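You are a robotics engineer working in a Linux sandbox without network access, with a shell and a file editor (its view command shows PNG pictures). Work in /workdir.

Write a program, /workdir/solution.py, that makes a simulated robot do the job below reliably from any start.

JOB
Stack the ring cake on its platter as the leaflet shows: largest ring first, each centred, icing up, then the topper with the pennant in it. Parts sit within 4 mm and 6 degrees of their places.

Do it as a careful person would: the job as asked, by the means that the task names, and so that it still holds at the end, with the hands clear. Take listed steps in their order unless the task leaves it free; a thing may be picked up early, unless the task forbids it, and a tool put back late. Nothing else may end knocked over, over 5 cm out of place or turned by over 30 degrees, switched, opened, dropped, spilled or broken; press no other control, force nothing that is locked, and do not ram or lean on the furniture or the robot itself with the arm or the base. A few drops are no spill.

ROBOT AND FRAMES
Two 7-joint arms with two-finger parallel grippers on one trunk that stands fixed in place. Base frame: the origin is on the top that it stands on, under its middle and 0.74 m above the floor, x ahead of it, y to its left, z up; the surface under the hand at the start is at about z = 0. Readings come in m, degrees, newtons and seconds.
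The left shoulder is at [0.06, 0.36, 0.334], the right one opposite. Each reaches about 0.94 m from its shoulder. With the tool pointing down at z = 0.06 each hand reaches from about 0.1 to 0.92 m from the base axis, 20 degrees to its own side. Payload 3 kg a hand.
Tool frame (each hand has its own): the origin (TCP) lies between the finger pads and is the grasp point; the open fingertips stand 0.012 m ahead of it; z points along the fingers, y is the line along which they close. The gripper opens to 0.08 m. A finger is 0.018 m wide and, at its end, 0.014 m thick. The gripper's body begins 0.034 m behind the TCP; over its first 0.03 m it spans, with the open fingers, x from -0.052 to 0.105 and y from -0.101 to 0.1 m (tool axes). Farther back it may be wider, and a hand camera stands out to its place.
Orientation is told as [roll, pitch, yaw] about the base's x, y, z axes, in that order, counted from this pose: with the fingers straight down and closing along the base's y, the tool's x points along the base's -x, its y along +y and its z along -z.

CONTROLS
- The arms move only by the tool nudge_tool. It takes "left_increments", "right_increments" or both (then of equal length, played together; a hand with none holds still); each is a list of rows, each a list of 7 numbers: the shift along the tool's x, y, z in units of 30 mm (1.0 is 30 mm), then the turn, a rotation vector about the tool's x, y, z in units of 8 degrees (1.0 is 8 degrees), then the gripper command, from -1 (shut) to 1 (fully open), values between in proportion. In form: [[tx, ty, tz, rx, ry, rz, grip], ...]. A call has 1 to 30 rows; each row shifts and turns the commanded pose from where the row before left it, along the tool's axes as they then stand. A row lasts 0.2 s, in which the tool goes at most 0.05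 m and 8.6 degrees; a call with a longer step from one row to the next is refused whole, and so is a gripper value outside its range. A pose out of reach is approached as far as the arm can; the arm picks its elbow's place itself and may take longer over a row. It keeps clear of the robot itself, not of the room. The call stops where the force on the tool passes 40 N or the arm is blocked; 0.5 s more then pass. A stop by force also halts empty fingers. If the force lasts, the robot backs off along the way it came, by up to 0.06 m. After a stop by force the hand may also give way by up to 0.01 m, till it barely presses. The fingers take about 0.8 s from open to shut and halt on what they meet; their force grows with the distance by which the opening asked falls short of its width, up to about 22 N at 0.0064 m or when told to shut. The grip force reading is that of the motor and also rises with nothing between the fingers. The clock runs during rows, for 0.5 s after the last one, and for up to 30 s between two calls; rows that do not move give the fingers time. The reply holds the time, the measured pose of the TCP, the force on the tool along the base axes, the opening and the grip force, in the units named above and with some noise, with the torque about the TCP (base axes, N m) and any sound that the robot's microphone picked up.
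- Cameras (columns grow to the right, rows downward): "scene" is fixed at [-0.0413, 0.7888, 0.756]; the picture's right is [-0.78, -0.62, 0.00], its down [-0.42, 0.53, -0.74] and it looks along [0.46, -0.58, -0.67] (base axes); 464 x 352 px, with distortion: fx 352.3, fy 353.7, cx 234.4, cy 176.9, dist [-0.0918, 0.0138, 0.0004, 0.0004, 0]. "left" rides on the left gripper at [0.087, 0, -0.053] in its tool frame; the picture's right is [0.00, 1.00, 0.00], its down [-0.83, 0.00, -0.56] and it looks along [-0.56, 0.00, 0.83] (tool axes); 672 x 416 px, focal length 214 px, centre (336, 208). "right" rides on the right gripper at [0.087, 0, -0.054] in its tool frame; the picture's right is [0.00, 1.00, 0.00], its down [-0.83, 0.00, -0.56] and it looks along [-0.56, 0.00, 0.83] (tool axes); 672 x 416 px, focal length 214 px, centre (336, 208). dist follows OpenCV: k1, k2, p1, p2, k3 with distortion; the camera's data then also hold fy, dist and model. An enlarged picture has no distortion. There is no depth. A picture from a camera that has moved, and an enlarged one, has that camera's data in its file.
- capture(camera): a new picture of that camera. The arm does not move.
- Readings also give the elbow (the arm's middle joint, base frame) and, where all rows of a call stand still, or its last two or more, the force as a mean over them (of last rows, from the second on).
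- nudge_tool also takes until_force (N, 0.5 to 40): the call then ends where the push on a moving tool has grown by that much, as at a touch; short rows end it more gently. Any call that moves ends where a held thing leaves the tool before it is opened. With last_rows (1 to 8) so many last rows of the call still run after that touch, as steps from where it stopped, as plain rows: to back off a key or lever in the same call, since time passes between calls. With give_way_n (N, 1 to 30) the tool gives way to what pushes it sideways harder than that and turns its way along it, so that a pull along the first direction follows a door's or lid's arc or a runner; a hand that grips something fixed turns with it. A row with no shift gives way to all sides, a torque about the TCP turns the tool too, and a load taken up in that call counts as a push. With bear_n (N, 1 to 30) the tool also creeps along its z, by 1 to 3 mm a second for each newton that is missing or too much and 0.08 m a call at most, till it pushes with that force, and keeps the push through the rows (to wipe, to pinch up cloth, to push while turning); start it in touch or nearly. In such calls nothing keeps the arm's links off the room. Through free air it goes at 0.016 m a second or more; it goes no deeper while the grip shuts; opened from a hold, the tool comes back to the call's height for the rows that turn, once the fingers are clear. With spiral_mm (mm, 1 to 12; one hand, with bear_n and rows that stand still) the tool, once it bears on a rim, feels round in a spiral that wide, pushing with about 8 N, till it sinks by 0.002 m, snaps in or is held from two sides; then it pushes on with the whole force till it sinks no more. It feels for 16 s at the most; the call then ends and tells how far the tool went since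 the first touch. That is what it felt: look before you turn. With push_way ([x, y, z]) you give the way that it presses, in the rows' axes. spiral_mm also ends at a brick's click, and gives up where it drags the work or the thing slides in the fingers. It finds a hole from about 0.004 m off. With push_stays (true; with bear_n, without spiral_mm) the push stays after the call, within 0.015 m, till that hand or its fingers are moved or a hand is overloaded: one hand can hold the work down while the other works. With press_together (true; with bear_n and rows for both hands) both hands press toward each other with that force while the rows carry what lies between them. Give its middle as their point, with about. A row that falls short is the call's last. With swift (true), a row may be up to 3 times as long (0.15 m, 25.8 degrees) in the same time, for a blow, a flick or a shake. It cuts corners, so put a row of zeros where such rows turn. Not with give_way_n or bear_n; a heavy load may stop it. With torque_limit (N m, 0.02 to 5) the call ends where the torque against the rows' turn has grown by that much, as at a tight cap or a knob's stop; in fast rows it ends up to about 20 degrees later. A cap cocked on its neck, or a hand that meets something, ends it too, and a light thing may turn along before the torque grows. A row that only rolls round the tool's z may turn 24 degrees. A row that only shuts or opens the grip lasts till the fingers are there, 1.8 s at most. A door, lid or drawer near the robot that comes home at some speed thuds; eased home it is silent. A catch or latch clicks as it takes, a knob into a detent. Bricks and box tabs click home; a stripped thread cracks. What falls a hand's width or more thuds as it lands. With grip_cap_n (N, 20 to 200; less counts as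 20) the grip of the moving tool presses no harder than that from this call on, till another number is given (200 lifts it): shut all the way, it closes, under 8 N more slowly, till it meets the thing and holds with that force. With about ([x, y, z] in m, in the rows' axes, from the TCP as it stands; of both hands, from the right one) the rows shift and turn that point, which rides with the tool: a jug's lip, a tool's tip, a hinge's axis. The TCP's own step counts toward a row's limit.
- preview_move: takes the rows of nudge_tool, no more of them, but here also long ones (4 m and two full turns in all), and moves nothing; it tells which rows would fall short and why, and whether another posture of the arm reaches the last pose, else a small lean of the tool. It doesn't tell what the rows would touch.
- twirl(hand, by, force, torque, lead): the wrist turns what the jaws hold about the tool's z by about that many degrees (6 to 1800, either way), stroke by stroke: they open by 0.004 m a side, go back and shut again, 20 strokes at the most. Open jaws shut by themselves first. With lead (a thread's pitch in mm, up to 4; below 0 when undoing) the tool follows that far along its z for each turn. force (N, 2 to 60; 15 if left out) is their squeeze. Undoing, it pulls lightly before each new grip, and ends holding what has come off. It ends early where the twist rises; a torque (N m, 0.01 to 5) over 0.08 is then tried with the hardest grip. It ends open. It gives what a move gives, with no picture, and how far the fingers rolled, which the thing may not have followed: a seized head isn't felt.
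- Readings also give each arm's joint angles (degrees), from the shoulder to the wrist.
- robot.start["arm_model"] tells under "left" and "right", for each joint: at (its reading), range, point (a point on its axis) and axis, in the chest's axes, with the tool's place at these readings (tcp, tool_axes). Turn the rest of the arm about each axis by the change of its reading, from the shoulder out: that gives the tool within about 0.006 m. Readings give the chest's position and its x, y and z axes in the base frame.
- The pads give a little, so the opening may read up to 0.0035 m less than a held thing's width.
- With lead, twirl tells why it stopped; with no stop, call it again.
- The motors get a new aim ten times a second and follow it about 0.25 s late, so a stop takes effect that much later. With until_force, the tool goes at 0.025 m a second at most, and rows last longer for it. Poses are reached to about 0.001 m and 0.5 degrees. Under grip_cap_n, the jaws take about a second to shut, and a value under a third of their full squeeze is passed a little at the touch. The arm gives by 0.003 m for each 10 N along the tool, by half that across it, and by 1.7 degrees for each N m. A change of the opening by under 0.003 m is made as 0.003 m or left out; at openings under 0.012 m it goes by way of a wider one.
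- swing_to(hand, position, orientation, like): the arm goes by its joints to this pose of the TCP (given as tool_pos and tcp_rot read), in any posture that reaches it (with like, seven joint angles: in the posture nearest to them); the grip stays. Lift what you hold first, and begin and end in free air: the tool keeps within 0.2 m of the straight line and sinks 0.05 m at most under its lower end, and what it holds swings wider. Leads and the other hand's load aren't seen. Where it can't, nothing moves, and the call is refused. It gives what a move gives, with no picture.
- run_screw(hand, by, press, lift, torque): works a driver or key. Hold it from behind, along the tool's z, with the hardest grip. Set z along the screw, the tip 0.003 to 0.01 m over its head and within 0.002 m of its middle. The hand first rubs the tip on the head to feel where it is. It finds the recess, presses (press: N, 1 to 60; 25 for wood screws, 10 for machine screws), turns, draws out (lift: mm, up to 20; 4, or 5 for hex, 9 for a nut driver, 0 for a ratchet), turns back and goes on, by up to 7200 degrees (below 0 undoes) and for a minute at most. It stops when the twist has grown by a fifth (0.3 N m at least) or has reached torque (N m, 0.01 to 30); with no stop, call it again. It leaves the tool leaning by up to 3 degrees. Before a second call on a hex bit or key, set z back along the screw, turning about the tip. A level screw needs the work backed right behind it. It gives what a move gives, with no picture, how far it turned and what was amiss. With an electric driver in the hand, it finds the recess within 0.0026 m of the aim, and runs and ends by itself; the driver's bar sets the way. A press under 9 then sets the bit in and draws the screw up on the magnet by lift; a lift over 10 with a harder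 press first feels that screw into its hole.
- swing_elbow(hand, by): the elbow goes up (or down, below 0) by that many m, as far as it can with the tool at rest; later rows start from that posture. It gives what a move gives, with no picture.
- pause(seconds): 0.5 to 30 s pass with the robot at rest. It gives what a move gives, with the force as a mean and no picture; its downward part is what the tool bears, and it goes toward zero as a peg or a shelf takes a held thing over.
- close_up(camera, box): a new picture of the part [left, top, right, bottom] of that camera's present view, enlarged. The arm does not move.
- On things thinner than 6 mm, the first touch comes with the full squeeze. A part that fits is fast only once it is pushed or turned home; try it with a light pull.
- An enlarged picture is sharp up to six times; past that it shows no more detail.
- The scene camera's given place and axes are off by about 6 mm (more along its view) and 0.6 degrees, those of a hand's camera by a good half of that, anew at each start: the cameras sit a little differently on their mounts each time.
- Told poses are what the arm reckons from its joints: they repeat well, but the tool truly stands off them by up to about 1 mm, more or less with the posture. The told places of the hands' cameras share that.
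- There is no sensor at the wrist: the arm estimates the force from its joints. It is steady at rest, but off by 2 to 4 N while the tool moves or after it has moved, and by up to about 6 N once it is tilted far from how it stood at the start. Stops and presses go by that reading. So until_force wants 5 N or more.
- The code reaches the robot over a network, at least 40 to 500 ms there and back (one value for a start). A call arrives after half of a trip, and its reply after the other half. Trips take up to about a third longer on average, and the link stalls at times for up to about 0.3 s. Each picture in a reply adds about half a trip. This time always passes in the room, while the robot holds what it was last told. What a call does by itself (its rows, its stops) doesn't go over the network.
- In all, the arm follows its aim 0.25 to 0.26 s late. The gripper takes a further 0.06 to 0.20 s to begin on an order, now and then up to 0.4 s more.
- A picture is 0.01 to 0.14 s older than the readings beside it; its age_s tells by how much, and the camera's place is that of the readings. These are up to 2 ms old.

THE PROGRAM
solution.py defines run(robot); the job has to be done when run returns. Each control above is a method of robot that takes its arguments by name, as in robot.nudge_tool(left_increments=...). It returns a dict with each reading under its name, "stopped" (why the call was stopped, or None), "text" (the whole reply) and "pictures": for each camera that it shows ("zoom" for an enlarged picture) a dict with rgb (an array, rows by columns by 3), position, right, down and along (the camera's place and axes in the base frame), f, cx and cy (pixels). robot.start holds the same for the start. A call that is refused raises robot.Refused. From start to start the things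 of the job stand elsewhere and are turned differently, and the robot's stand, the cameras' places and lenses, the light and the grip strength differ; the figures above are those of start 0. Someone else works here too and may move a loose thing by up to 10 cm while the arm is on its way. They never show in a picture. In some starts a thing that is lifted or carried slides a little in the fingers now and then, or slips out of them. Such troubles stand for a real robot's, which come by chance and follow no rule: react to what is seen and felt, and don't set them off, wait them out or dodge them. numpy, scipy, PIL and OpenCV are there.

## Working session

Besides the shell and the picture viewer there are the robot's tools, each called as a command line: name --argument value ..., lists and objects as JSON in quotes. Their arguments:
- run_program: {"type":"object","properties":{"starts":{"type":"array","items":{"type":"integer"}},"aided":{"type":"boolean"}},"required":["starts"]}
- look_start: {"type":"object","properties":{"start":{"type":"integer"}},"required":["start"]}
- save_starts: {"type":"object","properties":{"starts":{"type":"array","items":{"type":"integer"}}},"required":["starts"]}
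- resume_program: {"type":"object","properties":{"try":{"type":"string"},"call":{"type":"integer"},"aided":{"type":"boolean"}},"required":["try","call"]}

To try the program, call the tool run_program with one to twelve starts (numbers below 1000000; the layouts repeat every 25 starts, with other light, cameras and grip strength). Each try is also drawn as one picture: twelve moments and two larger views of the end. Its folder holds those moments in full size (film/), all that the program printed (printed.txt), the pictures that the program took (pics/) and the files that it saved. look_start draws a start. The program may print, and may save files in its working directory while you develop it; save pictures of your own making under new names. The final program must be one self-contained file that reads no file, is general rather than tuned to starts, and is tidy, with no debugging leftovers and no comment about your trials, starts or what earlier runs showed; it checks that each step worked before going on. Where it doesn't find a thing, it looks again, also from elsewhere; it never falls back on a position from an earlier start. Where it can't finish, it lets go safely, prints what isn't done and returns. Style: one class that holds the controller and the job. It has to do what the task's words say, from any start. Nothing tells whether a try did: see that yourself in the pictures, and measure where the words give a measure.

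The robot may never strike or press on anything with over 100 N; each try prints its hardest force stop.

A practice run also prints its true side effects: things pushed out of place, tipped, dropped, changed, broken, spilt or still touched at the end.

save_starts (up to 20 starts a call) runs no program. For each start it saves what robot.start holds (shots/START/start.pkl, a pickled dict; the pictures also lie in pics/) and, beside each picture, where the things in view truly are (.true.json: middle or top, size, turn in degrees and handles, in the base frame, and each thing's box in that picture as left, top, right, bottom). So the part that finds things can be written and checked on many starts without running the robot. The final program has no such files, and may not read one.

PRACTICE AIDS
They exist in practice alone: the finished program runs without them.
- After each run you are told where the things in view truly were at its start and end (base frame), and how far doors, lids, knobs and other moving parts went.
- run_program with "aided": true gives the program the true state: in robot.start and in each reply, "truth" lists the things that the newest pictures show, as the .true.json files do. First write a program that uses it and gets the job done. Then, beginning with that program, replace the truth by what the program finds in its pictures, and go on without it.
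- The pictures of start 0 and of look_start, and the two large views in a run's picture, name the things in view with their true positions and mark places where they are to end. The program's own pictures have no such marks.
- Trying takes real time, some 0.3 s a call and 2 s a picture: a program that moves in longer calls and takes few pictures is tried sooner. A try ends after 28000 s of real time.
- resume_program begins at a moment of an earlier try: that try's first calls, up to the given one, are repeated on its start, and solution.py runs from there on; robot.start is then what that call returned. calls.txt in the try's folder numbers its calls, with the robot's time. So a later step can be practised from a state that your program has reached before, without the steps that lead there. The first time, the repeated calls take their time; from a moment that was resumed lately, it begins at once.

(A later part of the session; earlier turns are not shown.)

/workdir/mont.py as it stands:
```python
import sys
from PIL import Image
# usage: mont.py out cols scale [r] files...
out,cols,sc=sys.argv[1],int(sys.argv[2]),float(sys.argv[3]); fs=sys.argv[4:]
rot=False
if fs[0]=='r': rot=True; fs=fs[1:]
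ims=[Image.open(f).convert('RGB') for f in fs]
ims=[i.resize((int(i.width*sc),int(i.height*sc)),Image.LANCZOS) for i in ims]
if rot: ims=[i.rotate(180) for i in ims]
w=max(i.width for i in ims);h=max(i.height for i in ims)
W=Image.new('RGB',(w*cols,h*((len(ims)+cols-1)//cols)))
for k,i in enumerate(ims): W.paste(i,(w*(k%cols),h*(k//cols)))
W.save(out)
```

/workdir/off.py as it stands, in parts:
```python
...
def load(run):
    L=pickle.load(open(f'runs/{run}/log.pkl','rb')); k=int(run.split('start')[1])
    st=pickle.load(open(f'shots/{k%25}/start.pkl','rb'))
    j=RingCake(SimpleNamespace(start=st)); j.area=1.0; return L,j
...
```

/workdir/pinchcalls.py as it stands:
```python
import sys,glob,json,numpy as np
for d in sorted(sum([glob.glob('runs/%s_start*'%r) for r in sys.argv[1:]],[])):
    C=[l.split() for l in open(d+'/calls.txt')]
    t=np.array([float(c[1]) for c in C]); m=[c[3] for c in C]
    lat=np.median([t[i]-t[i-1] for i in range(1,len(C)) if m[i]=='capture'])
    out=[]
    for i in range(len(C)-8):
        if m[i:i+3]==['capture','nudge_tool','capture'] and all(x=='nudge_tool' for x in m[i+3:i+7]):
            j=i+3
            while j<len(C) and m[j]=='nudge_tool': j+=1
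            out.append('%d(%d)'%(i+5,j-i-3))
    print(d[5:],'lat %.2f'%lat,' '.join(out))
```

run_program --starts '[294,295,296,297,298,299,300,301,302,303,304,305]'

```text
start 294: the program ran to its end; ended at 606 s after 443 calls; force stops 0; side effects: none; picture: runs/084_start294/film.png
truly, at the start (base frame, m): almond cake ring middle [0.44, -0.205, 0.012], turned -90.0 degrees; almond cake ring middle [0.445, -0.025, 0.012], turned -90.0 degrees; almond cake ring middle [0.45, 0.495, 0.012], turned -90.0 degrees; almond cake ring middle [0.285, 0.055, 0.012], turned -90.0 degrees; almond cake ring middle [0.31, 0.435, 0.012], turned -90.0 degrees; almond cake ring middle [0.295, -0.09, 0.012], turned -90.0 degrees; almond cake ring middle [0.29, -0.225, 0.012], turned -90.0 degrees; almond cake ring middle [0.47, 0.12, 0.012], turned -90.0 degrees; almond cake ring middle [0.465, 0.36, 0.012], turned -90.0 degrees; almond cake ring middle [0.33, 0.548, 0.012], turned -90.0 degrees; almond cake ring middle [0.44, -0.205, 0.012], turned -90.0 degrees; striped cake topper middle [0.485, 0.275, 0.029], turned -90.0 degrees; cake pennant middle [0.485, 0.19, 0.046], turned -90.0 degrees; ring cake leaflet middle [0.63, 0.145, 0.133], turned -90.0 degrees; cake platter middle [0.3, 0.25, 0.015], turned -90.0 degrees; pastry board middle [0.36, 0.145, 0.013], turned -90.0 degrees
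truly, at the end (base frame, m): almond cake ring middle [0.3, 0.25, 0.032], turned 10.0 degrees; almond cake ring middle [0.301, 0.249, 0.045], turned -66.0 degrees; almond cake ring middle [0.3, 0.251, 0.058], turned -141.0 degrees; almond cake ring middle [0.301, 0.249, 0.071], turned -96.0 degrees; almond cake ring middle [0.3, 0.249, 0.084], turned -141.0 degrees; almond cake ring middle [0.3, 0.25, 0.097], turned -66.0 degrees; almond cake ring middle [0.3, 0.25, 0.11], turned -81.0 degrees; almond cake ring middle [0.301, 0.25, 0.123], turned -66.0 degrees; almond cake ring middle [0.3, 0.25, 0.136], turned -111.0 degrees; almond cake ring middle [0.3, 0.251, 0.149], turned -158.0 degrees; almond cake ring middle [0.301, 0.25, 0.162], turned -81.0 degrees; striped cake topper middle [0.3, 0.249, 0.178], turned -89.0 degrees; cake pennant middle [0.3, 0.229, 0.215], turned -90.0 degrees
The cake is stacked, with topper and pennant.

start 295: the program ran to its end; ended at 684 s after 435 calls; force stops 0; side effects: none; picture: runs/084_start295/film.png
truly, at the start (base frame, m): almond cake ring middle [0.44, -0.205, 0.012], turned -90.0 degrees; almond cake ring middle [0.445, -0.025, 0.012], turned -90.0 degrees; almond cake ring middle [0.45, 0.495, 0.012], turned -90.0 degrees; almond cake ring middle [0.285, 0.055, 0.012], turned -90.0 degrees; almond cake ring middle [0.31, 0.435, 0.012], turned -90.0 degrees; almond cake ring middle [0.295, -0.09, 0.012], turned -90.0 degrees; almond cake ring middle [0.29, -0.225, 0.012], turned -90.0 degrees; almond cake ring middle [0.47, 0.12, 0.012], turned -90.0 degrees; almond cake ring middle [0.465, 0.36, 0.012], turned -90.0 degrees; almond cake ring middle [0.33, 0.548, 0.012], turned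 -90.0 degrees; almond cake ring middle [0.44, -0.205, 0.012], turned -90.0 degrees; striped cake topper middle [0.485, 0.275, 0.029], turned -90.0 degrees; cake pennant middle [0.485, 0.19, 0.046], turned -90.0 degrees; ring cake leaflet middle [0.63, 0.145, 0.133], turned -90.0 degrees; cake platter middle [0.3, 0.25, 0.015], turned -90.0 degrees; pastry board middle [0.36, 0.145, 0.013], turned -90.0 degrees
truly, at the end (base frame, m): almond cake ring middle [0.299, 0.251, 0.032], turned 10.0 degrees; almond cake ring middle [0.299, 0.251, 0.045], turned -65.0 degrees; almond cake ring middle [0.299, 0.249, 0.058], turned -140.0 degrees; almond cake ring middle [0.298, 0.25, 0.071], turned -95.0 degrees; almond cake ring middle [0.3, 0.249, 0.084], turned -140.0 degrees; almond cake ring middle [0.3, 0.25, 0.097], turned -65.0 degrees; almond cake ring middle [0.299, 0.249, 0.11], turned -83.0 degrees; almond cake ring middle [0.3, 0.251, 0.123], turned -68.0 degrees; almond cake ring middle [0.299, 0.25, 0.136], turned -114.0 degrees; almond cake ring middle [0.3, 0.249, 0.149], turned -130.0 degrees; almond cake ring middle [0.3, 0.25, 0.162], turned -85.0 degrees; striped cake topper middle [0.3, 0.249, 0.178], turned -82.0 degrees; cake pennant middle [0.302, 0.229, 0.215], turned -85.0 degrees
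The cake is stacked, with topper and pennant.

start 296: the program ran to its end; ended at 675 s after 458 calls; force stops 0; side effects: none; picture: runs/084_start296/film.png
truly, at the start (base frame, m): almond cake ring middle [0.44, -0.205, 0.012], turned -90.0 degrees; almond cake ring middle [0.445, -0.025, 0.012], turned -90.0 degrees; almond cake ring middle [0.45, 0.495, 0.012], turned -90.0 degrees; almond cake ring middle [0.285, 0.055, 0.012], turned -90.0 degrees; almond cake ring middle [0.31, 0.435, 0.012], turned -90.0 degrees; almond cake ring middle [0.295, -0.09, 0.012], turned -90.0 degrees; almond cake ring middle [0.29, -0.225, 0.012], turned -90.0 degrees; almond cake ring middle [0.47, 0.12, 0.012], turned -90.0 degrees; almond cake ring middle [0.465, 0.36, 0.012], turned -90.0 degrees; almond cake ring middle [0.33, 0.548, 0.012], turned -90.0 degrees; almond cake ring middle [0.44, -0.205, 0.012], turned -90.0 degrees; striped cake topper middle [0.485, 0.275, 0.029], turned -90.0 degrees; cake pennant middle [0.485, 0.19, 0.046], turned -90.0 degrees; ring cake leaflet middle [0.63, 0.145, 0.133], turned -90.0 degrees; cake platter middle [0.3, 0.25, 0.015], turned -90.0 degrees; pastry board middle [0.36, 0.145, 0.013], turned -90.0 degrees
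truly, at the end (base frame, m): almond cake ring middle [0.3, 0.249, 0.032], turned 10.0 degrees; almond cake ring middle [0.299, 0.25, 0.045], turned -65.0 degrees; almond cake ring middle [0.3, 0.25, 0.058], turned -140.0 degrees; almond cake ring middle [0.299, 0.25, 0.071], turned -95.0 degrees; almond cake ring middle [0.3, 0.25, 0.084], turned -140.0 degrees; almond cake ring middle [0.3, 0.25, 0.097], turned -64.0 degrees; almond cake ring middle [0.3, 0.25, 0.11], turned -79.0 degrees; almond cake ring middle [0.299, 0.249, 0.123], turned -64.0 degrees; almond cake ring middle [0.299, 0.25, 0.136], turned -109.0 degrees; almond cake ring middle [0.3, 0.252, 0.149], turned -154.0 degrees; almond cake ring middle [0.3, 0.25, 0.162], turned -78.0 degrees; striped cake topper middle [0.3, 0.25, 0.178], turned -88.0 degrees; cake pennant middle [0.301, 0.23, 0.215], turned -89.0 degrees
The cake is stacked, with topper and pennant.

start 297: the program ran to its end; ended at 652 s after 441 calls; force stops 0; side effects: none; picture: runs/084_start297/film.png
truly, at the start (base frame, m): almond cake ring middle [0.44, -0.205, 0.012], turned -90.0 degrees; almond cake ring middle [0.445, -0.025, 0.012], turned -90.0 degrees; almond cake ring middle [0.45, 0.495, 0.012], turned -90.0 degrees; almond cake ring middle [0.285, 0.055, 0.012], turned -90.0 degrees; almond cake ring middle [0.31, 0.435, 0.012], turned -90.0 degrees; almond cake ring middle [0.295, -0.09, 0.012], turned -90.0 degrees; almond cake ring middle [0.29, -0.225, 0.012], turned -90.0 degrees; almond cake ring middle [0.47, 0.12, 0.012], turned -90.0 degrees; almond cake ring middle [0.465, 0.36, 0.012], turned -90.0 degrees; almond cake ring middle [0.33, 0.548, 0.012], turned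 -90.0 degrees; almond cake ring middle [0.44, -0.205, 0.012], turned -90.0 degrees; striped cake topper middle [0.485, 0.275, 0.029], turned -90.0 degrees; cake pennant middle [0.485, 0.19, 0.046], turned -90.0 degrees; ring cake leaflet middle [0.63, 0.145, 0.133], turned -90.0 degrees; yellow t-shirt middle [0.356, -0.375, 0.045], its own corners (two of the hem, then the upper outer ends) [[0.354, -0.438, 0.007], [0.351, -0.386, 0.006], [0.452, -0.319, 0.006], [0.273, -0.424, 0.006]], the middle of its top edge [0.38, -0.322, 0.021], 16% lying open; cake platter middle [0.3, 0.25, 0.015], turned -90.0 degrees
truly, at the end (base frame, m): almond cake ring middle [0.3, 0.251, 0.032], turned 10.0 degrees; almond cake ring middle [0.3, 0.25, 0.045], turned -65.0 degrees; almond cake ring middle [0.3, 0.25, 0.058], turned -140.0 degrees; almond cake ring middle [0.3, 0.251, 0.071], turned -95.0 degrees; almond cake ring middle [0.3, 0.249, 0.084], turned -140.0 degrees; almond cake ring middle [0.3, 0.251, 0.097], turned -65.0 degrees; almond cake ring middle [0.3, 0.25, 0.11], turned -80.0 degrees; almond cake ring middle [0.301, 0.251, 0.123], turned -67.0 degrees; almond cake ring middle [0.3, 0.25, 0.136], turned -112.0 degrees; almond cake ring middle [0.3, 0.25, 0.149], turned -157.0 degrees; almond cake ring middle [0.3, 0.251, 0.162], turned -52.0 degrees; striped cake topper middle [0.3, 0.25, 0.178], turned -89.0 degrees; cake pennant middle [0.3, 0.23, 0.215], turned -90.0 degrees
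The cake is stacked, with topper and pennant.

start 298: the program ran to its end; ended at 559 s after 439 calls; force stops 0; side effects: none; picture: runs/084_start298/film.png
truly, at the start (base frame, m): almond cake ring middle [0.44, -0.205, 0.012], turned -90.0 degrees; almond cake ring middle [0.445, -0.025, 0.012], turned -90.0 degrees; almond cake ring middle [0.45, 0.495, 0.012], turned -90.0 degrees; almond cake ring middle [0.285, 0.055, 0.012], turned -90.0 degrees; almond cake ring middle [0.31, 0.435, 0.012], turned -90.0 degrees; almond cake ring middle [0.295, -0.09, 0.012], turned -90.0 degrees; almond cake ring middle [0.29, -0.225, 0.012], turned -90.0 degrees; almond cake ring middle [0.47, 0.12, 0.012], turned -90.0 degrees; almond cake ring middle [0.465, 0.36, 0.012], turned -90.0 degrees; almond cake ring middle [0.33, 0.548, 0.012], turned -90.0 degrees; almond cake ring middle [0.44, -0.205, 0.012], turned -90.0 degrees; striped cake topper middle [0.485, 0.275, 0.029], turned -90.0 degrees; cake pennant middle [0.485, 0.19, 0.046], turned -90.0 degrees; ring cake leaflet middle [0.63, 0.145, 0.133], turned -90.0 degrees; cake platter middle [0.3, 0.25, 0.015], turned -90.0 degrees; pastry board middle [0.36, 0.145, 0.013], turned -90.0 degrees
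truly, at the end (base frame, m): almond cake ring middle [0.3, 0.25, 0.032], turned 10.0 degrees; almond cake ring middle [0.3, 0.249, 0.045], turned -66.0 degrees; almond cake ring middle [0.3, 0.25, 0.058], turned -141.0 degrees; almond cake ring middle [0.3, 0.251, 0.071], turned -96.0 degrees; almond cake ring middle [0.299, 0.25, 0.084], turned -141.0 degrees; almond cake ring middle [0.3, 0.25, 0.097], turned -66.0 degrees; almond cake ring middle [0.3, 0.251, 0.11], turned -80.0 degrees; almond cake ring middle [0.301, 0.251, 0.123], turned -65.0 degrees; almond cake ring middle [0.3, 0.25, 0.136], turned -110.0 degrees; almond cake ring middle [0.3, 0.25, 0.149], turned -155.0 degrees; almond cake ring middle [0.301, 0.251, 0.162], turned -50.0 degrees; striped cake topper middle [0.302, 0.251, 0.178], turned -88.0 degrees; cake pennant middle [0.302, 0.23, 0.215], turned -88.0 degrees
The cake is stacked, with topper and pennant.

start 299: the program ran to its end; ended at 703 s after 456 calls; force stops 0; side effects: none; picture: runs/084_start299/film.png
truly, at the start (base frame, m): almond cake ring middle [0.44, -0.205, 0.012], turned -90.0 degrees; almond cake ring middle [0.445, -0.025, 0.012], turned -90.0 degrees; almond cake ring middle [0.45, 0.495, 0.012], turned -90.0 degrees; almond cake ring middle [0.285, 0.055, 0.012], turned -90.0 degrees; almond cake ring middle [0.31, 0.435, 0.012], turned -90.0 degrees; almond cake ring middle [0.295, -0.09, 0.012], turned -90.0 degrees; almond cake ring middle [0.29, -0.225, 0.012], turned -90.0 degrees; almond cake ring middle [0.47, 0.12, 0.012], turned -90.0 degrees; almond cake ring middle [0.465, 0.36, 0.012], turned -90.0 degrees; almond cake ring middle [0.33, 0.548, 0.012], turned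 -90.0 degrees; almond cake ring middle [0.44, -0.205, 0.012], turned -90.0 degrees; striped cake topper middle [0.485, 0.275, 0.029], turned -90.0 degrees; cake pennant middle [0.485, 0.19, 0.046], turned -90.0 degrees; ring cake leaflet middle [0.63, 0.145, 0.133], turned -90.0 degrees; cake platter middle [0.3, 0.25, 0.015], turned -90.0 degrees; pastry board middle [0.36, 0.145, 0.013], turned -90.0 degrees
truly, at the end (base frame, m): almond cake ring middle [0.3, 0.251, 0.032], turned 10.0 degrees; almond cake ring middle [0.3, 0.25, 0.045], turned -66.0 degrees; almond cake ring middle [0.299, 0.25, 0.058], turned -141.0 degrees; almond cake ring middle [0.301, 0.25, 0.071], turned -96.0 degrees; almond cake ring middle [0.3, 0.249, 0.084], turned -142.0 degrees; almond cake ring middle [0.3, 0.251, 0.097], turned -67.0 degrees; almond cake ring middle [0.3, 0.25, 0.11], turned -81.0 degrees; almond cake ring middle [0.3, 0.251, 0.123], turned -67.0 degrees; almond cake ring middle [0.3, 0.251, 0.136], turned -112.0 degrees; almond cake ring middle [0.301, 0.25, 0.149], turned -159.0 degrees; almond cake ring middle [0.3, 0.251, 0.162], turned -83.0 degrees; striped cake topper middle [0.3, 0.25, 0.178], turned -88.0 degrees; cake pennant middle [0.301, 0.23, 0.215], turned -88.0 degrees
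The cake is stacked, with topper and pennant.

start 300: the program ran to its end; ended at 666 s after 458 calls; force stops 0; side effects: none; picture: runs/084_start300/film.png
truly, at the start (base frame, m): almond cake ring middle [0.44, -0.205, 0.012], turned -90.0 degrees; almond cake ring middle [0.445, -0.025, 0.012], turned -90.0 degrees; almond cake ring middle [0.45, 0.495, 0.012], turned -90.0 degrees; almond cake ring middle [0.285, 0.055, 0.012], turned -90.0 degrees; almond cake ring middle [0.31, 0.435, 0.012], turned -90.0 degrees; almond cake ring middle [0.295, -0.09, 0.012], turned -90.0 degrees; almond cake ring middle [0.306, -0.211, 0.012], turned 1.0 degrees; almond cake ring middle [0.47, 0.12, 0.012], turned -90.0 degrees; almond cake ring middle [0.465, 0.36, 0.012], turned -90.0 degrees; almond cake ring middle [0.33, 0.548, 0.012], turned -90.0 degrees; almond cake ring middle [0.44, -0.205, 0.012], turned -90.0 degrees; striped cake topper middle [0.485, 0.275, 0.029], turned -90.0 degrees; cake pennant middle [0.485, 0.19, 0.046], turned -90.0 degrees; ring cake leaflet middle [0.63, 0.145, 0.133], turned -90.0 degrees; cake platter middle [0.3, 0.25, 0.015], turned -90.0 degrees
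truly, at the end (base frame, m): almond cake ring middle [0.299, 0.251, 0.032], turned 10.0 degrees; almond cake ring middle [0.299, 0.25, 0.045], turned -65.0 degrees; almond cake ring middle [0.299, 0.25, 0.058], turned -140.0 degrees; almond cake ring middle [0.299, 0.25, 0.071], turned -95.0 degrees; almond cake ring middle [0.3, 0.25, 0.084], turned -140.0 degrees; almond cake ring middle [0.299, 0.25, 0.097], turned -65.0 degrees; almond cake ring middle [0.299, 0.251, 0.11], turned 10.0 degrees; almond cake ring middle [0.299, 0.251, 0.123], turned -66.0 degrees; almond cake ring middle [0.299, 0.249, 0.136], turned -140.0 degrees; almond cake ring middle [0.299, 0.25, 0.149], turned -155.0 degrees; almond cake ring middle [0.3, 0.251, 0.162], turned -51.0 degrees; striped cake topper middle [0.301, 0.25, 0.178], turned -83.0 degrees; cake pennant middle [0.301, 0.23, 0.215], turned -89.0 degrees
The cake is stacked, with topper and pennant.

start 301: the program ran to its end; ended at 583 s after 456 calls; force stops 0; side effects: none; picture: runs/084_start301/film.png
truly, at the start (base frame, m): almond cake ring middle [0.44, -0.205, 0.012], turned -90.0 degrees; almond cake ring middle [0.445, -0.025, 0.012], turned -90.0 degrees; almond cake ring middle [0.45, 0.495, 0.012], turned -90.0 degrees; almond cake ring middle [0.285, 0.055, 0.012], turned -90.0 degrees; almond cake ring middle [0.31, 0.435, 0.012], turned -90.0 degrees; almond cake ring middle [0.295, -0.09, 0.012], turned -90.0 degrees; almond cake ring middle [0.274, -0.222, 0.012], turned 20.0 degrees; almond cake ring middle [0.47, 0.12, 0.012], turned -90.0 degrees; almond cake ring middle [0.446, 0.347, 0.012], turned -2.0 degrees; almond cake ring middle [0.33, 0.548, 0.012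], turned -90.0 degrees; almond cake ring middle [0.44, -0.205, 0.012], turned -90.0 degrees; striped cake topper middle [0.485, 0.275, 0.029], turned -90.0 degrees; cake pennant middle [0.485, 0.19, 0.046], turned -90.0 degrees; ring cake leaflet middle [0.63, 0.145, 0.133], turned -90.0 degrees; pastry board middle [0.36, 0.145, 0.013], turned -90.0 degrees; cake platter middle [0.3, 0.25, 0.015], turned -90.0 degrees
truly, at the end (base frame, m): almond cake ring middle [0.3, 0.249, 0.032], turned 10.0 degrees; almond cake ring middle [0.3, 0.25, 0.045], turned -65.0 degrees; almond cake ring middle [0.3, 0.25, 0.058], turned -140.0 degrees; almond cake ring middle [0.3, 0.25, 0.071], turned -95.0 degrees; almond cake ring middle [0.299, 0.25, 0.084], turned -140.0 degrees; almond cake ring middle [0.301, 0.25, 0.097], turned -65.0 degrees; almond cake ring middle [0.3, 0.25, 0.11], turned 40.0 degrees; almond cake ring middle [0.3, 0.25, 0.123], turned -65.0 degrees; almond cake ring middle [0.3, 0.25, 0.136], turned -21.0 degrees; almond cake ring middle [0.3, 0.25, 0.149], turned -157.0 degrees; almond cake ring middle [0.3, 0.249, 0.162], turned -82.0 degrees; striped cake topper middle [0.3, 0.249, 0.178], turned -89.0 degrees; cake pennant middle [0.3, 0.23, 0.216], turned -90.0 degrees
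The cake is stacked, with topper and pennant.

start 302: the program ran to its end; ended at 591 s after 463 calls; force stops 0; side effects: none; picture: runs/084_start302/film.png
truly, at the start (base frame, m): almond cake ring middle [0.44, -0.205, 0.012], turned -90.0 degrees; almond cake ring middle [0.445, -0.025, 0.012], turned -90.0 degrees; almond cake ring middle [0.45, 0.495, 0.012], turned -90.0 degrees; almond cake ring middle [0.285, 0.055, 0.012], turned -90.0 degrees; almond cake ring middle [0.31, 0.435, 0.012], turned -90.0 degrees; almond cake ring middle [0.295, -0.09, 0.012], turned -90.0 degrees; almond cake ring middle [0.29, -0.225, 0.012], turned -90.0 degrees; almond cake ring middle [0.47, 0.12, 0.012], turned -90.0 degrees; almond cake ring middle [0.448, 0.346, 0.012], turned 7.0 degrees; almond cake ring middle [0.33, 0.548, 0.012], turned -90.0 degrees; almond cake ring middle [0.44, -0.205, 0.012], turned -90.0 degrees; striped cake topper middle [0.485, 0.275, 0.029], turned -90.0 degrees; cake pennant middle [0.485, 0.19, 0.046], turned -90.0 degrees; ring cake leaflet middle [0.63, 0.145, 0.133], turned -90.0 degrees; cake platter middle [0.3, 0.25, 0.015], turned -90.0 degrees; pastry board middle [0.36, 0.145, 0.013], turned -90.0 degrees
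truly, at the end (base frame, m): almond cake ring middle [0.3, 0.248, 0.032], turned 0.0 degrees; almond cake ring middle [0.3, 0.25, 0.045], turned -45.0 degrees; almond cake ring middle [0.3, 0.25, 0.058], turned -120.0 degrees; almond cake ring middle [0.3, 0.25, 0.071], turned -75.0 degrees; almond cake ring middle [0.301, 0.25, 0.084], turned -120.0 degrees; almond cake ring middle [0.3, 0.25, 0.097], turned -75.0 degrees; almond cake ring middle [0.3, 0.249, 0.11], turned -90.0 degrees; almond cake ring middle [0.3, 0.25, 0.123], turned -76.0 degrees; almond cake ring middle [0.3, 0.25, 0.136], turned 4.0 degrees; almond cake ring middle [0.299, 0.25, 0.149], turned -130.0 degrees; almond cake ring middle [0.3, 0.25, 0.162], turned -56.0 degrees; striped cake topper middle [0.3, 0.25, 0.178], turned -89.0 degrees; cake pennant middle [0.301, 0.23, 0.215], turned -87.0 degrees
The cake is stacked, with topper and pennant.

start 303: the program ran to its end; ended at 587 s after 461 calls; force stops 0; side effects: none; picture: runs/084_start303/film.png
truly, at the start (base frame, m): almond cake ring middle [0.44, -0.255, 0.012], turned -90.0 degrees; almond cake ring middle [0.445, -0.075, 0.012], turned -90.0 degrees; almond cake ring middle [0.45, 0.445, 0.012], turned -90.0 degrees; almond cake ring middle [0.285, 0.005, 0.012], turned -90.0 degrees; almond cake ring middle [0.31, 0.385, 0.012], turned -90.0 degrees; almond cake ring middle [0.295, -0.14, 0.012], turned -90.0 degrees; almond cake ring middle [0.273, -0.269, 0.012], turned -35.0 degrees; almond cake ring middle [0.47, 0.07, 0.012], turned -90.0 degrees; almond cake ring middle [0.465, 0.31, 0.012], turned -90.0 degrees; almond cake ring middle [0.33, 0.498, 0.012], turned -90.0 degrees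; almond cake ring middle [0.44, -0.255, 0.012], turned -90.0 degrees; striped cake topper middle [0.485, 0.225, 0.029], turned -90.0 degrees; cake pennant middle [0.485, 0.14, 0.046], turned -90.0 degrees; ring cake leaflet middle [0.63, 0.095, 0.133], turned -90.0 degrees; cake platter middle [0.3, 0.2, 0.015], turned -90.0 degrees
truly, at the end (base frame, m): almond cake ring middle [0.299, 0.2, 0.032], turned -30.0 degrees; almond cake ring middle [0.301, 0.2, 0.045], turned -45.0 degrees; almond cake ring middle [0.3, 0.2, 0.058], turned -150.0 degrees; almond cake ring middle [0.3, 0.2, 0.071], turned -75.0 degrees; almond cake ring middle [0.3, 0.2, 0.084], turned -120.0 degrees; almond cake ring middle [0.3, 0.2, 0.097], turned -44.0 degrees; almond cake ring middle [0.301, 0.201, 0.11], turned 1.0 degrees; almond cake ring middle [0.3, 0.2, 0.123], turned -75.0 degrees; almond cake ring middle [0.301, 0.2, 0.136], turned -120.0 degrees; almond cake ring middle [0.301, 0.2, 0.149], turned -135.0 degrees; almond cake ring middle [0.301, 0.2, 0.162], turned -59.0 degrees; striped cake topper middle [0.301, 0.201, 0.178], turned -90.0 degrees; cake pennant middle [0.302, 0.181, 0.215], turned -88.0 degrees
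The cake is stacked, with topper and pennant.

start 304: the program ran to its end; ended at 572 s after 436 calls; force stops 0; side effects: none; picture: runs/084_start304/film.png
truly, at the start (base frame, m): almond cake ring middle [0.44, -0.255, 0.012], turned -90.0 degrees; almond cake ring middle [0.445, -0.075, 0.012], turned -90.0 degrees; almond cake ring middle [0.506, 0.445, 0.012], turned 73.0 degrees; almond cake ring middle [0.285, 0.005, 0.012], turned -90.0 degrees; almond cake ring middle [0.31, 0.385, 0.012], turned -90.0 degrees; almond cake ring middle [0.295, -0.14, 0.012], turned -90.0 degrees; almond cake ring middle [0.293, -0.257, 0.012], turned -88.0 degrees; almond cake ring middle [0.47, 0.07, 0.012], turned -90.0 degrees; almond cake ring middle [0.465, 0.31, 0.012], turned -90.0 degrees; almond cake ring middle [0.33, 0.498, 0.012], turned -90.0 degrees; almond cake ring middle [0.44, -0.255, 0.012], turned -90.0 degrees; striped cake topper middle [0.485, 0.225, 0.029], turned -90.0 degrees; cake pennant middle [0.485, 0.14, 0.046], turned -90.0 degrees; ring cake leaflet middle [0.63, 0.095, 0.133], turned -90.0 degrees; cake platter middle [0.3, 0.2, 0.015], turned -90.0 degrees; pastry board middle [0.36, 0.095, 0.013], turned -90.0 degrees
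truly, at the end (base frame, m): almond cake ring middle [0.299, 0.201, 0.032], turned -30.0 degrees; almond cake ring middle [0.3, 0.201, 0.045], turned -45.0 degrees; almond cake ring middle [0.3, 0.201, 0.058], turned 30.0 degrees; almond cake ring middle [0.3, 0.2, 0.071], turned -75.0 degrees; almond cake ring middle [0.3, 0.2, 0.084], turned -120.0 degrees; almond cake ring middle [0.3, 0.201, 0.097], turned -75.0 degrees; almond cake ring middle [0.299, 0.201, 0.11], turned -59.0 degrees; almond cake ring middle [0.3, 0.201, 0.123], turned -75.0 degrees; almond cake ring middle [0.3, 0.199, 0.136], turned -120.0 degrees; almond cake ring middle [0.3, 0.2, 0.149], turned -135.0 degrees; almond cake ring middle [0.3, 0.201, 0.162], turned -59.0 degrees; striped cake topper middle [0.301, 0.201, 0.178], turned -83.0 degrees; cake pennant middle [0.302, 0.18, 0.215], turned -87.0 degrees
The cake is stacked, with topper and pennant.

start 305: the program ran to its end; ended at 619 s after 438 calls; force stops 0; side effects: none; picture: runs/084_start305/film.png
truly, at the start (base frame, m): almond cake ring middle [0.44, -0.205, 0.012], turned -90.0 degrees; almond cake ring middle [0.445, -0.025, 0.012], turned -90.0 degrees; almond cake ring middle [0.45, 0.495, 0.012], turned -90.0 degrees; almond cake ring middle [0.285, 0.055, 0.012], turned -90.0 degrees; almond cake ring middle [0.31, 0.435, 0.012], turned -90.0 degrees; almond cake ring middle [0.295, -0.09, 0.012], turned -90.0 degrees; almond cake ring middle [0.29, -0.225, 0.012], turned -90.0 degrees; almond cake ring middle [0.47, 0.12, 0.012], turned -90.0 degrees; almond cake ring middle [0.457, 0.351, 0.012], turned 117.0 degrees; almond cake ring middle [0.314, 0.541, 0.012], turned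 102.0 degrees; almond cake ring middle [0.44, -0.205, 0.012], turned -90.0 degrees; striped cake topper middle [0.485, 0.275, 0.029], turned -90.0 degrees; cake pennant middle [0.485, 0.19, 0.046], turned -90.0 degrees; ring cake leaflet middle [0.63, 0.145, 0.133], turned -90.0 degrees; cake platter middle [0.3, 0.25, 0.015], turned -90.0 degrees; pastry board middle [0.36, 0.145, 0.013], turned -90.0 degrees
truly, at the end (base frame, m): almond cake ring middle [0.299, 0.251, 0.032], turned 10.0 degrees; almond cake ring middle [0.299, 0.25, 0.045], turned -65.0 degrees; almond cake ring middle [0.3, 0.25, 0.058], turned -140.0 degrees; almond cake ring middle [0.299, 0.25, 0.071], turned -95.0 degrees; almond cake ring middle [0.3, 0.25, 0.084], turned -140.0 degrees; almond cake ring middle [0.3, 0.25, 0.097], turned -65.0 degrees; almond cake ring middle [0.299, 0.251, 0.11], turned -80.0 degrees; almond cake ring middle [0.3, 0.251, 0.123], turned -67.0 degrees; almond cake ring middle [0.3, 0.25, 0.136], turned 99.0 degrees; almond cake ring middle [0.3, 0.249, 0.149], turned 53.0 degrees; almond cake ring middle [0.3, 0.25, 0.162], turned -82.0 degrees; striped cake topper middle [0.3, 0.25, 0.178], turned -89.0 degrees; cake pennant middle [0.3, 0.23, 0.215], turned -90.0 degrees
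The cake is stacked, with topper and pennant.
```

```bash
cd /workdir; python3 oval.py 084; python3 pinchcalls.py 084 | sed 's/ [0-9]*(4)//g'; python3 - <<'E'
import glob,json,difflib,numpy as np
def seq(d):
    out=[]
    for f in sorted(glob.glob(d+'/pics/*.json')):
        n=f.split('/')[-1][:-5]
        if n.startswith('000') or 'true' in n: continue
        j=json.load(open(f)); out.append((n,np.round(j['position'],3).tolist()))
    return out
ref=seq('runs/083_start293')
for d in sorted(glob.glob('runs/08[34]_start*')):
    q=seq(d); key=lambda e:e[0].split('_')[1]
    print('==',d,len(q))
    hi=[e for e in q if abs(e[1][2]-.36)<.002 and 'zoom' not in e[0]]
    if hi: print('   finds:',hi)
    if len(q)!=len(ref): print('   tail:',[e[0] for e in q[-14:]])
E
```

```text
084_start294 70: r18.0 0.1%(0.03) | 70: r18.0 0.2%(0.02) | 60: r13.3 0.1%(0.03) | 60: r13.3 0.0%(0.01) | 50: r8.9 0.2%(0.02)
084_start295 70: r19.0 0.1%(0.02) | 70: r19.0 0.1%(0.02) | 60: r14.0 0.1%(0.02) | 60: r14.0 0.0%(0.03) | 50: r8.8 0.1%(0.02)
084_start296 70: r18.2 0.1%(0.03) | 70: r18.2 0.1%(0.02) | 60: r13.4 0.2%(0.02) | 60: r13.4 0.2%(0.02) | 50: r8.3 0.3%(0.02)
084_start297 70: r18.6 0.1%(0.03) | 70: r18.7 0.2%(0.02) | 60: r13.7 0.0%(0.02) | 60: r13.7 0.1%(0.02) | 50: r8.6 0.1%(0.03)
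084_start298 70: r18.0 0.1%(0.02) | 70: r18.0 0.1%(0.02) | 60: r13.2 0.2%(0.02) | 60: r13.3 0.2%(0.02) | 50: r9.0 0.2%(0.02)
084_start299 70: r18.4 0.2%(0.02) | 70: r18.4 0.2%(0.02) | 60: r13.6 0.2%(0.02) | 60: r13.5 0.2%(0.02) | 50: r8.7 0.3%(0.02)
084_start300 70: r19.2 0.1%(0.03) | 70: r19.2 0.1%(0.03) | 60: r14.1 0.1%(0.03) | 60: r14.1 0.2%(0.02) | 50: r8.6 0.3%(0.02)
084_start301 70: r18.1 0.2%(0.02) | 70: r18.1 0.2%(0.02) | 60: r13.3 0.1%(0.02) | 60: r13.3 0.1%(0.02) | 50: r8.5 0.1%(0.02)
084_start302 70: r18.7 0.1%(0.02) | 70: r18.7 0.2%(0.03) | 60: r13.8 0.1%(0.03) | 60: r13.8 0.0%(0.01) | 50: r9.1 0.1%(0.02)
084_start303 70: r18.4 0.1%(0.01) | 70: r18.4 0.1%(0.02) | 60: r13.6 0.1%(0.01) | 60: r13.6 0.1%(0.03) | 50: r8.8 0.1%(0.02)
084_start304 70: r19.1 0.1%(0.02) | 70: r19.1 0.1%(0.02) | 60: r14.0 0.0%(0.01) | 60: r14.0 0.1%(0.02) | 50: r8.8 0.2%(0.03)
084_start305 70: r17.7 0.1%(0.02) | 70: r17.7 0.1%(0.02) | 60: r13.0 0.1%(0.02) | 60: r13.0 0.0%(0.02) | 50: r8.6 0.2%(0.02)
084_start294 lat 0.10 38(5) 70(5) 298(7) 332(9) 370(9)
084_start295 lat 0.30 38(5) 297(6) 330(7) 366(8)
084_start296 lat 0.20 38(5) 70(5) 316(8) 351(8) 388(6)
084_start297 lat 0.30 39(5) 71(5) 299(8) 334(8) 371(6)
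084_start298 lat 0.05 38(5) 70(5) 298(8) 333(8) 370(8)
084_start299 lat 0.30 37(5) 69(5) 317(6) 350(9) 388(7)
084_start300 lat 0.20 37(5) 316(7) 350(8) 387(7)
084_start301 lat 0.10 38(5) 70(5) 137(5) 319(7) 353(7) 389(6)
084_start302 lat 0.00 39(5) 318(13) 358(7) 394(8)
084_start303 lat 0.10 39(5) 71(5) 319(6) 352(7) 388(12)
084_start304 lat 0.10 37(5) 69(5) 297(8) 332(7) 368(7)
084_start305 lat 0.20 37(5) 69(5) 297(7) 331(7) 367(7)
== runs/083_start282 127
   finds: [('016_left', [0.359, 0.339, 0.361]), ('465_right', [0.298, 0.164, 0.359])]
== runs/083_start283 127
   finds: [('014_left', [0.36, 0.34, 0.361]), ('465_right', [0.3, 0.162, 0.359])]
== runs/083_start284 136
   finds: [('240_right', [0.294, -0.141, 0.36]), ('484_right', [0.299, 0.113, 0.359])]
   tail: ['463_zoom', '464_right', '472_right', '476_zoom', '478_zoom', '484_right', '486_zoom', '487_zoom', '490_zoom', '491_zoom', '493_zoom', '494_zoom', '498_zoom', '499_zoom']
== runs/083_start285 136
   finds: [('014_left', [0.36, 0.34, 0.361]), ('095_right', [0.444, -0.025, 0.36]), ('494_right', [0.299, 0.163, 0.36])]
   tail: ['466_zoom', '471_zoom', '473_zoom', '474_right', '482_right', '486_zoom', '488_zoom', '494_right', '496_zoom', '497_zoom', '500_zoom', '501_zoom', '505_zoom', '506_zoom']
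== runs/083_start286 134
   finds: [('341_left', [0.466, 0.311, 0.36]), ('484_right', [0.303, 0.111, 0.359])]
   tail: ['456_zoom', '461_zoom', '463_zoom', '464_right', '471_right', '475_zoom', '478_zoom', '484_right', '486_zoom', '487_zoom', '489_zoom', '490_zoom', '494_zoom', '495_zoom']
== runs/083_start287 127
   finds: [('016_left', [0.359, 0.34, 0.361]), ('471_right', [0.302, 0.165, 0.361])]
== runs/083_start288 129
   finds: [('361_right', [0.359, 0.143, 0.36]), ('367_left', [0.36, 0.422, 0.36]), ('481_right', [0.298, 0.164, 0.36])]
   tail: ['453_zoom', '458_zoom', '460_zoom', '461_right', '469_right', '473_zoom', '475_zoom', '481_right', '484_zoom', '485_zoom', '487_zoom', '488_zoom', '492_zoom', '493_zoom']
== runs/083_start289 127
   finds: [('465_right', [0.298, 0.163, 0.359])]
== runs/083_start290 139
   finds: [('341_left', [0.466, 0.31, 0.36]), ('465_left', [0.485, 0.224, 0.36]), ('506_right', [0.299, 0.114, 0.36])]
   tail: ['478_zoom', '483_zoom', '486_zoom', '487_right', '494_right', '498_zoom', '500_zoom', '506_right', '509_zoom', '510_zoom', '512_zoom', '513_zoom', '517_zoom', '518_zoom']
== runs/083_start291 134
   finds: [('015_left', [0.359, 0.339, 0.361]), ('241_right', [0.295, -0.139, 0.36]), ('483_right', [0.302, 0.116, 0.359])]
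   tail: ['455_zoom', '460_zoom', '462_zoom', '463_right', '471_right', '475_zoom', '477_zoom', '483_right', '485_zoom', '486_zoom', '488_zoom', '489_zoom', '494_zoom', '495_zoom']
== runs/083_start292 129
   finds: [('466_right', [0.302, 0.114, 0.36])]
   tail: ['445_zoom', '446_right', '454_right', '458_zoom', '460_zoom', '466_right', '469_zoom', '470_zoom', '472_zoom', '473_zoom', '475_zoom', '476_zoom', '480_zoom', '481_zoom']
== runs/083_start293 127
   finds: [('014_left', [0.359, 0.339, 0.361]), ('463_right', [0.298, 0.164, 0.36])]
== runs/084_start294 129
   finds: [('467_right', [0.302, 0.164, 0.36])]
   tail: ['446_zoom', '447_right', '455_right', '459_zoom', '461_zoom', '467_right', '470_zoom', '471_zoom', '473_zoom', '474_zoom', '476_zoom', '477_zoom', '481_zoom', '482_zoom']
== runs/084_start295 127
   finds: [('463_right', [0.298, 0.165, 0.36])]
== runs/084_start296 135
   finds: [('238_right', [0.295, -0.09, 0.361]), ('484_right', [0.3, 0.162, 0.36])]
   tail: ['463_zoom', '464_right', '471_right', '476_zoom', '478_zoom', '484_right', '486_zoom', '487_zoom', '489_zoom', '490_zoom', '492_zoom', '493_zoom', '498_zoom', '499_zoom']
== runs/084_start297 129
   finds: [('466_right', [0.301, 0.165, 0.36])]
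   tail: ['445_zoom', '446_right', '454_right', '458_zoom', '460_zoom', '466_right', '468_zoom', '469_zoom', '472_zoom', '473_zoom', '475_zoom', '476_zoom', '480_zoom', '481_zoom']
== runs/084_start298 127
   finds: [('466_right', [0.302, 0.165, 0.36])]
== runs/084_start299 134
   finds: [('014_left', [0.359, 0.34, 0.361]), ('129_left', [0.431, 0.518, 0.36]), ('485_right', [0.301, 0.165, 0.36])]
   tail: ['457_zoom', '462_zoom', '464_zoom', '465_right', '473_right', '477_zoom', '479_zoom', '485_right', '487_zoom', '488_zoom', '491_zoom', '492_zoom', '496_zoom', '497_zoom']
== runs/084_start300 136
   finds: [('339_left', [0.465, 0.36, 0.359]), ('484_right', [0.299, 0.164, 0.36])]
   tail: ['463_zoom', '464_right', '471_right', '475_zoom', '477_zoom', '484_right', '486_zoom', '487_zoom', '489_zoom', '490_zoom', '492_zoom', '493_zoom', '497_zoom', '498_zoom']
== runs/084_start301 134
   finds: [('273_right', [0.275, -0.222, 0.36]), ('484_right', [0.302, 0.162, 0.36])]
   tail: ['455_zoom', '461_zoom', '463_zoom', '464_right', '471_right', '475_zoom', '477_zoom', '484_right', '486_zoom', '487_zoom', '489_zoom', '490_zoom', '494_zoom', '495_zoom']
== runs/084_start302 134
   finds: [('272_right', [0.291, -0.227, 0.361]), ('491_right', [0.3, 0.163, 0.36])]
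   tail: ['463_zoom', '468_zoom', '470_zoom', '471_right', '478_right', '483_zoom', '485_zoom', '491_right', '493_zoom', '494_zoom', '496_zoom', '497_zoom', '502_zoom', '503_zoom']
== runs/084_start303 134
   finds: [('239_right', [0.296, -0.14, 0.36]), ('489_right', [0.302, 0.114, 0.36])]
   tail: ['460_zoom', '466_zoom', '468_zoom', '469_right', '476_right', '480_zoom', '482_zoom', '489_right', '491_zoom', '492_zoom', '494_zoom', '495_zoom', '499_zoom', '500_zoom']
== runs/084_start304 127
   finds: [('013_left', [0.36, 0.34, 0.361]), ('462_right', [0.3, 0.115, 0.36])]
== runs/084_start305 129
   finds: [('463_right', [0.3, 0.165, 0.359])]
   tail: ['442_zoom', '443_right', '450_right', '455_zoom', '457_zoom', '463_right', '465_zoom', '466_zoom', '468_zoom', '469_zoom', '471_zoom', '473_zoom', '477_zoom', '478_zoom']
```

```bash
cd /workdir; python3 - <<'E'
import glob,json,numpy as np
def seq(d):
    out=[]
    for f in sorted(glob.glob(d+'/pics/*.json')):
        n=f.split('/')[-1][:-5]
        if n.startswith('000') or 'true' in n: continue
        j=json.load(open(f)); out.append((n,np.round(j['position'],3).tolist(),j))
    return out
for d in sorted(glob.glob('runs/08[34]_start*')):
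    q=seq(d)
    for i,e in enumerate(q):
        if abs(e[1][2]-.36)<.002 and 'zoom' not in e[0] and 40<int(e[0][:3]) and i<len(q)-10:
            nxt=[x for x in q[i+1:i+9] if abs(x[1][2]-.205)<.003 and 'zoom' not in x[0]]
            print(d[5:],e[0],e[1][:2],'->',[x[1][:2] for x in nxt][:1],' before:',[(x[0],x[1][2]) for x in q[i-3:i]])
E
python3 mont.py vend.png 6 0.6 $(for d in runs/083_start* runs/084_start*; do ls $d/pics/*zoom.png | tail -1; done); python3 -c "
from PIL import Image; print(Image.open('/workdir/vend.png').size)"
```

```text
083_start284 240_right [0.294, -0.141] -> [[0.349, -0.159]]  before: [('227_zoom', 0.205), ('234_right', 0.147), ('236_right', 0.102)]
083_start285 095_right [0.444, -0.025] -> [[0.444, -0.027]]  before: [('078_zoom', 0.205), ('083_right', 0.147), ('085_right', 0.102)]
083_start286 341_left [0.466, 0.311] -> [[0.456, 0.408]]  before: [('329_zoom', 0.204), ('335_left', 0.173), ('337_left', 0.128)]
083_start288 361_right [0.359, 0.143] -> [[0.325, 0.581]]  before: [('346_left', 0.234), ('353_left', 0.329), ('354_zoom', 0.329)]
083_start288 367_left [0.36, 0.422] -> [[0.325, 0.581]]  before: [('353_left', 0.329), ('354_zoom', 0.329), ('361_right', 0.36)]
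083_start290 341_left [0.466, 0.31] -> [[0.447, 0.364]]  before: [('328_zoom', 0.205), ('335_left', 0.173), ('337_left', 0.128)]
083_start290 465_left [0.485, 0.224] -> []  before: [('448_zoom', 0.356), ('452_zoom', 0.167), ('454_zoom', 0.122)]
083_start291 241_right [0.295, -0.139] -> [[0.345, -0.174]]  before: [('228_zoom', 0.205), ('235_right', 0.147), ('237_right', 0.102)]
084_start296 238_right [0.295, -0.09] -> [[0.377, -0.099]]  before: [('225_left', 0.205), ('226_zoom', 0.205), ('233_right', 0.148)]
084_start299 129_left [0.431, 0.518] -> [[0.43, 0.517]]  before: [('117_zoom', 0.205), ('122_left', 0.18), ('124_left', 0.134)]
084_start300 339_left [0.465, 0.36] -> [[0.467, 0.451]]  before: [('326_zoom', 0.205), ('333_left', 0.173), ('335_left', 0.127)]
084_start301 273_right [0.275, -0.222] -> [[0.349, -0.212]]  before: [('262_zoom', 0.205), ('266_right', 0.181), ('268_right', 0.135)]
084_start302 272_right [0.291, -0.227] -> [[0.35, -0.249]]  before: [('261_zoom', 0.205), ('265_right', 0.173), ('268_right', 0.128)]
084_start303 239_right [0.296, -0.14] -> [[0.359, -0.185]]  before: [('226_zoom', 0.205), ('233_right', 0.146), ('235_right', 0.102)]
(2418, 996)
```

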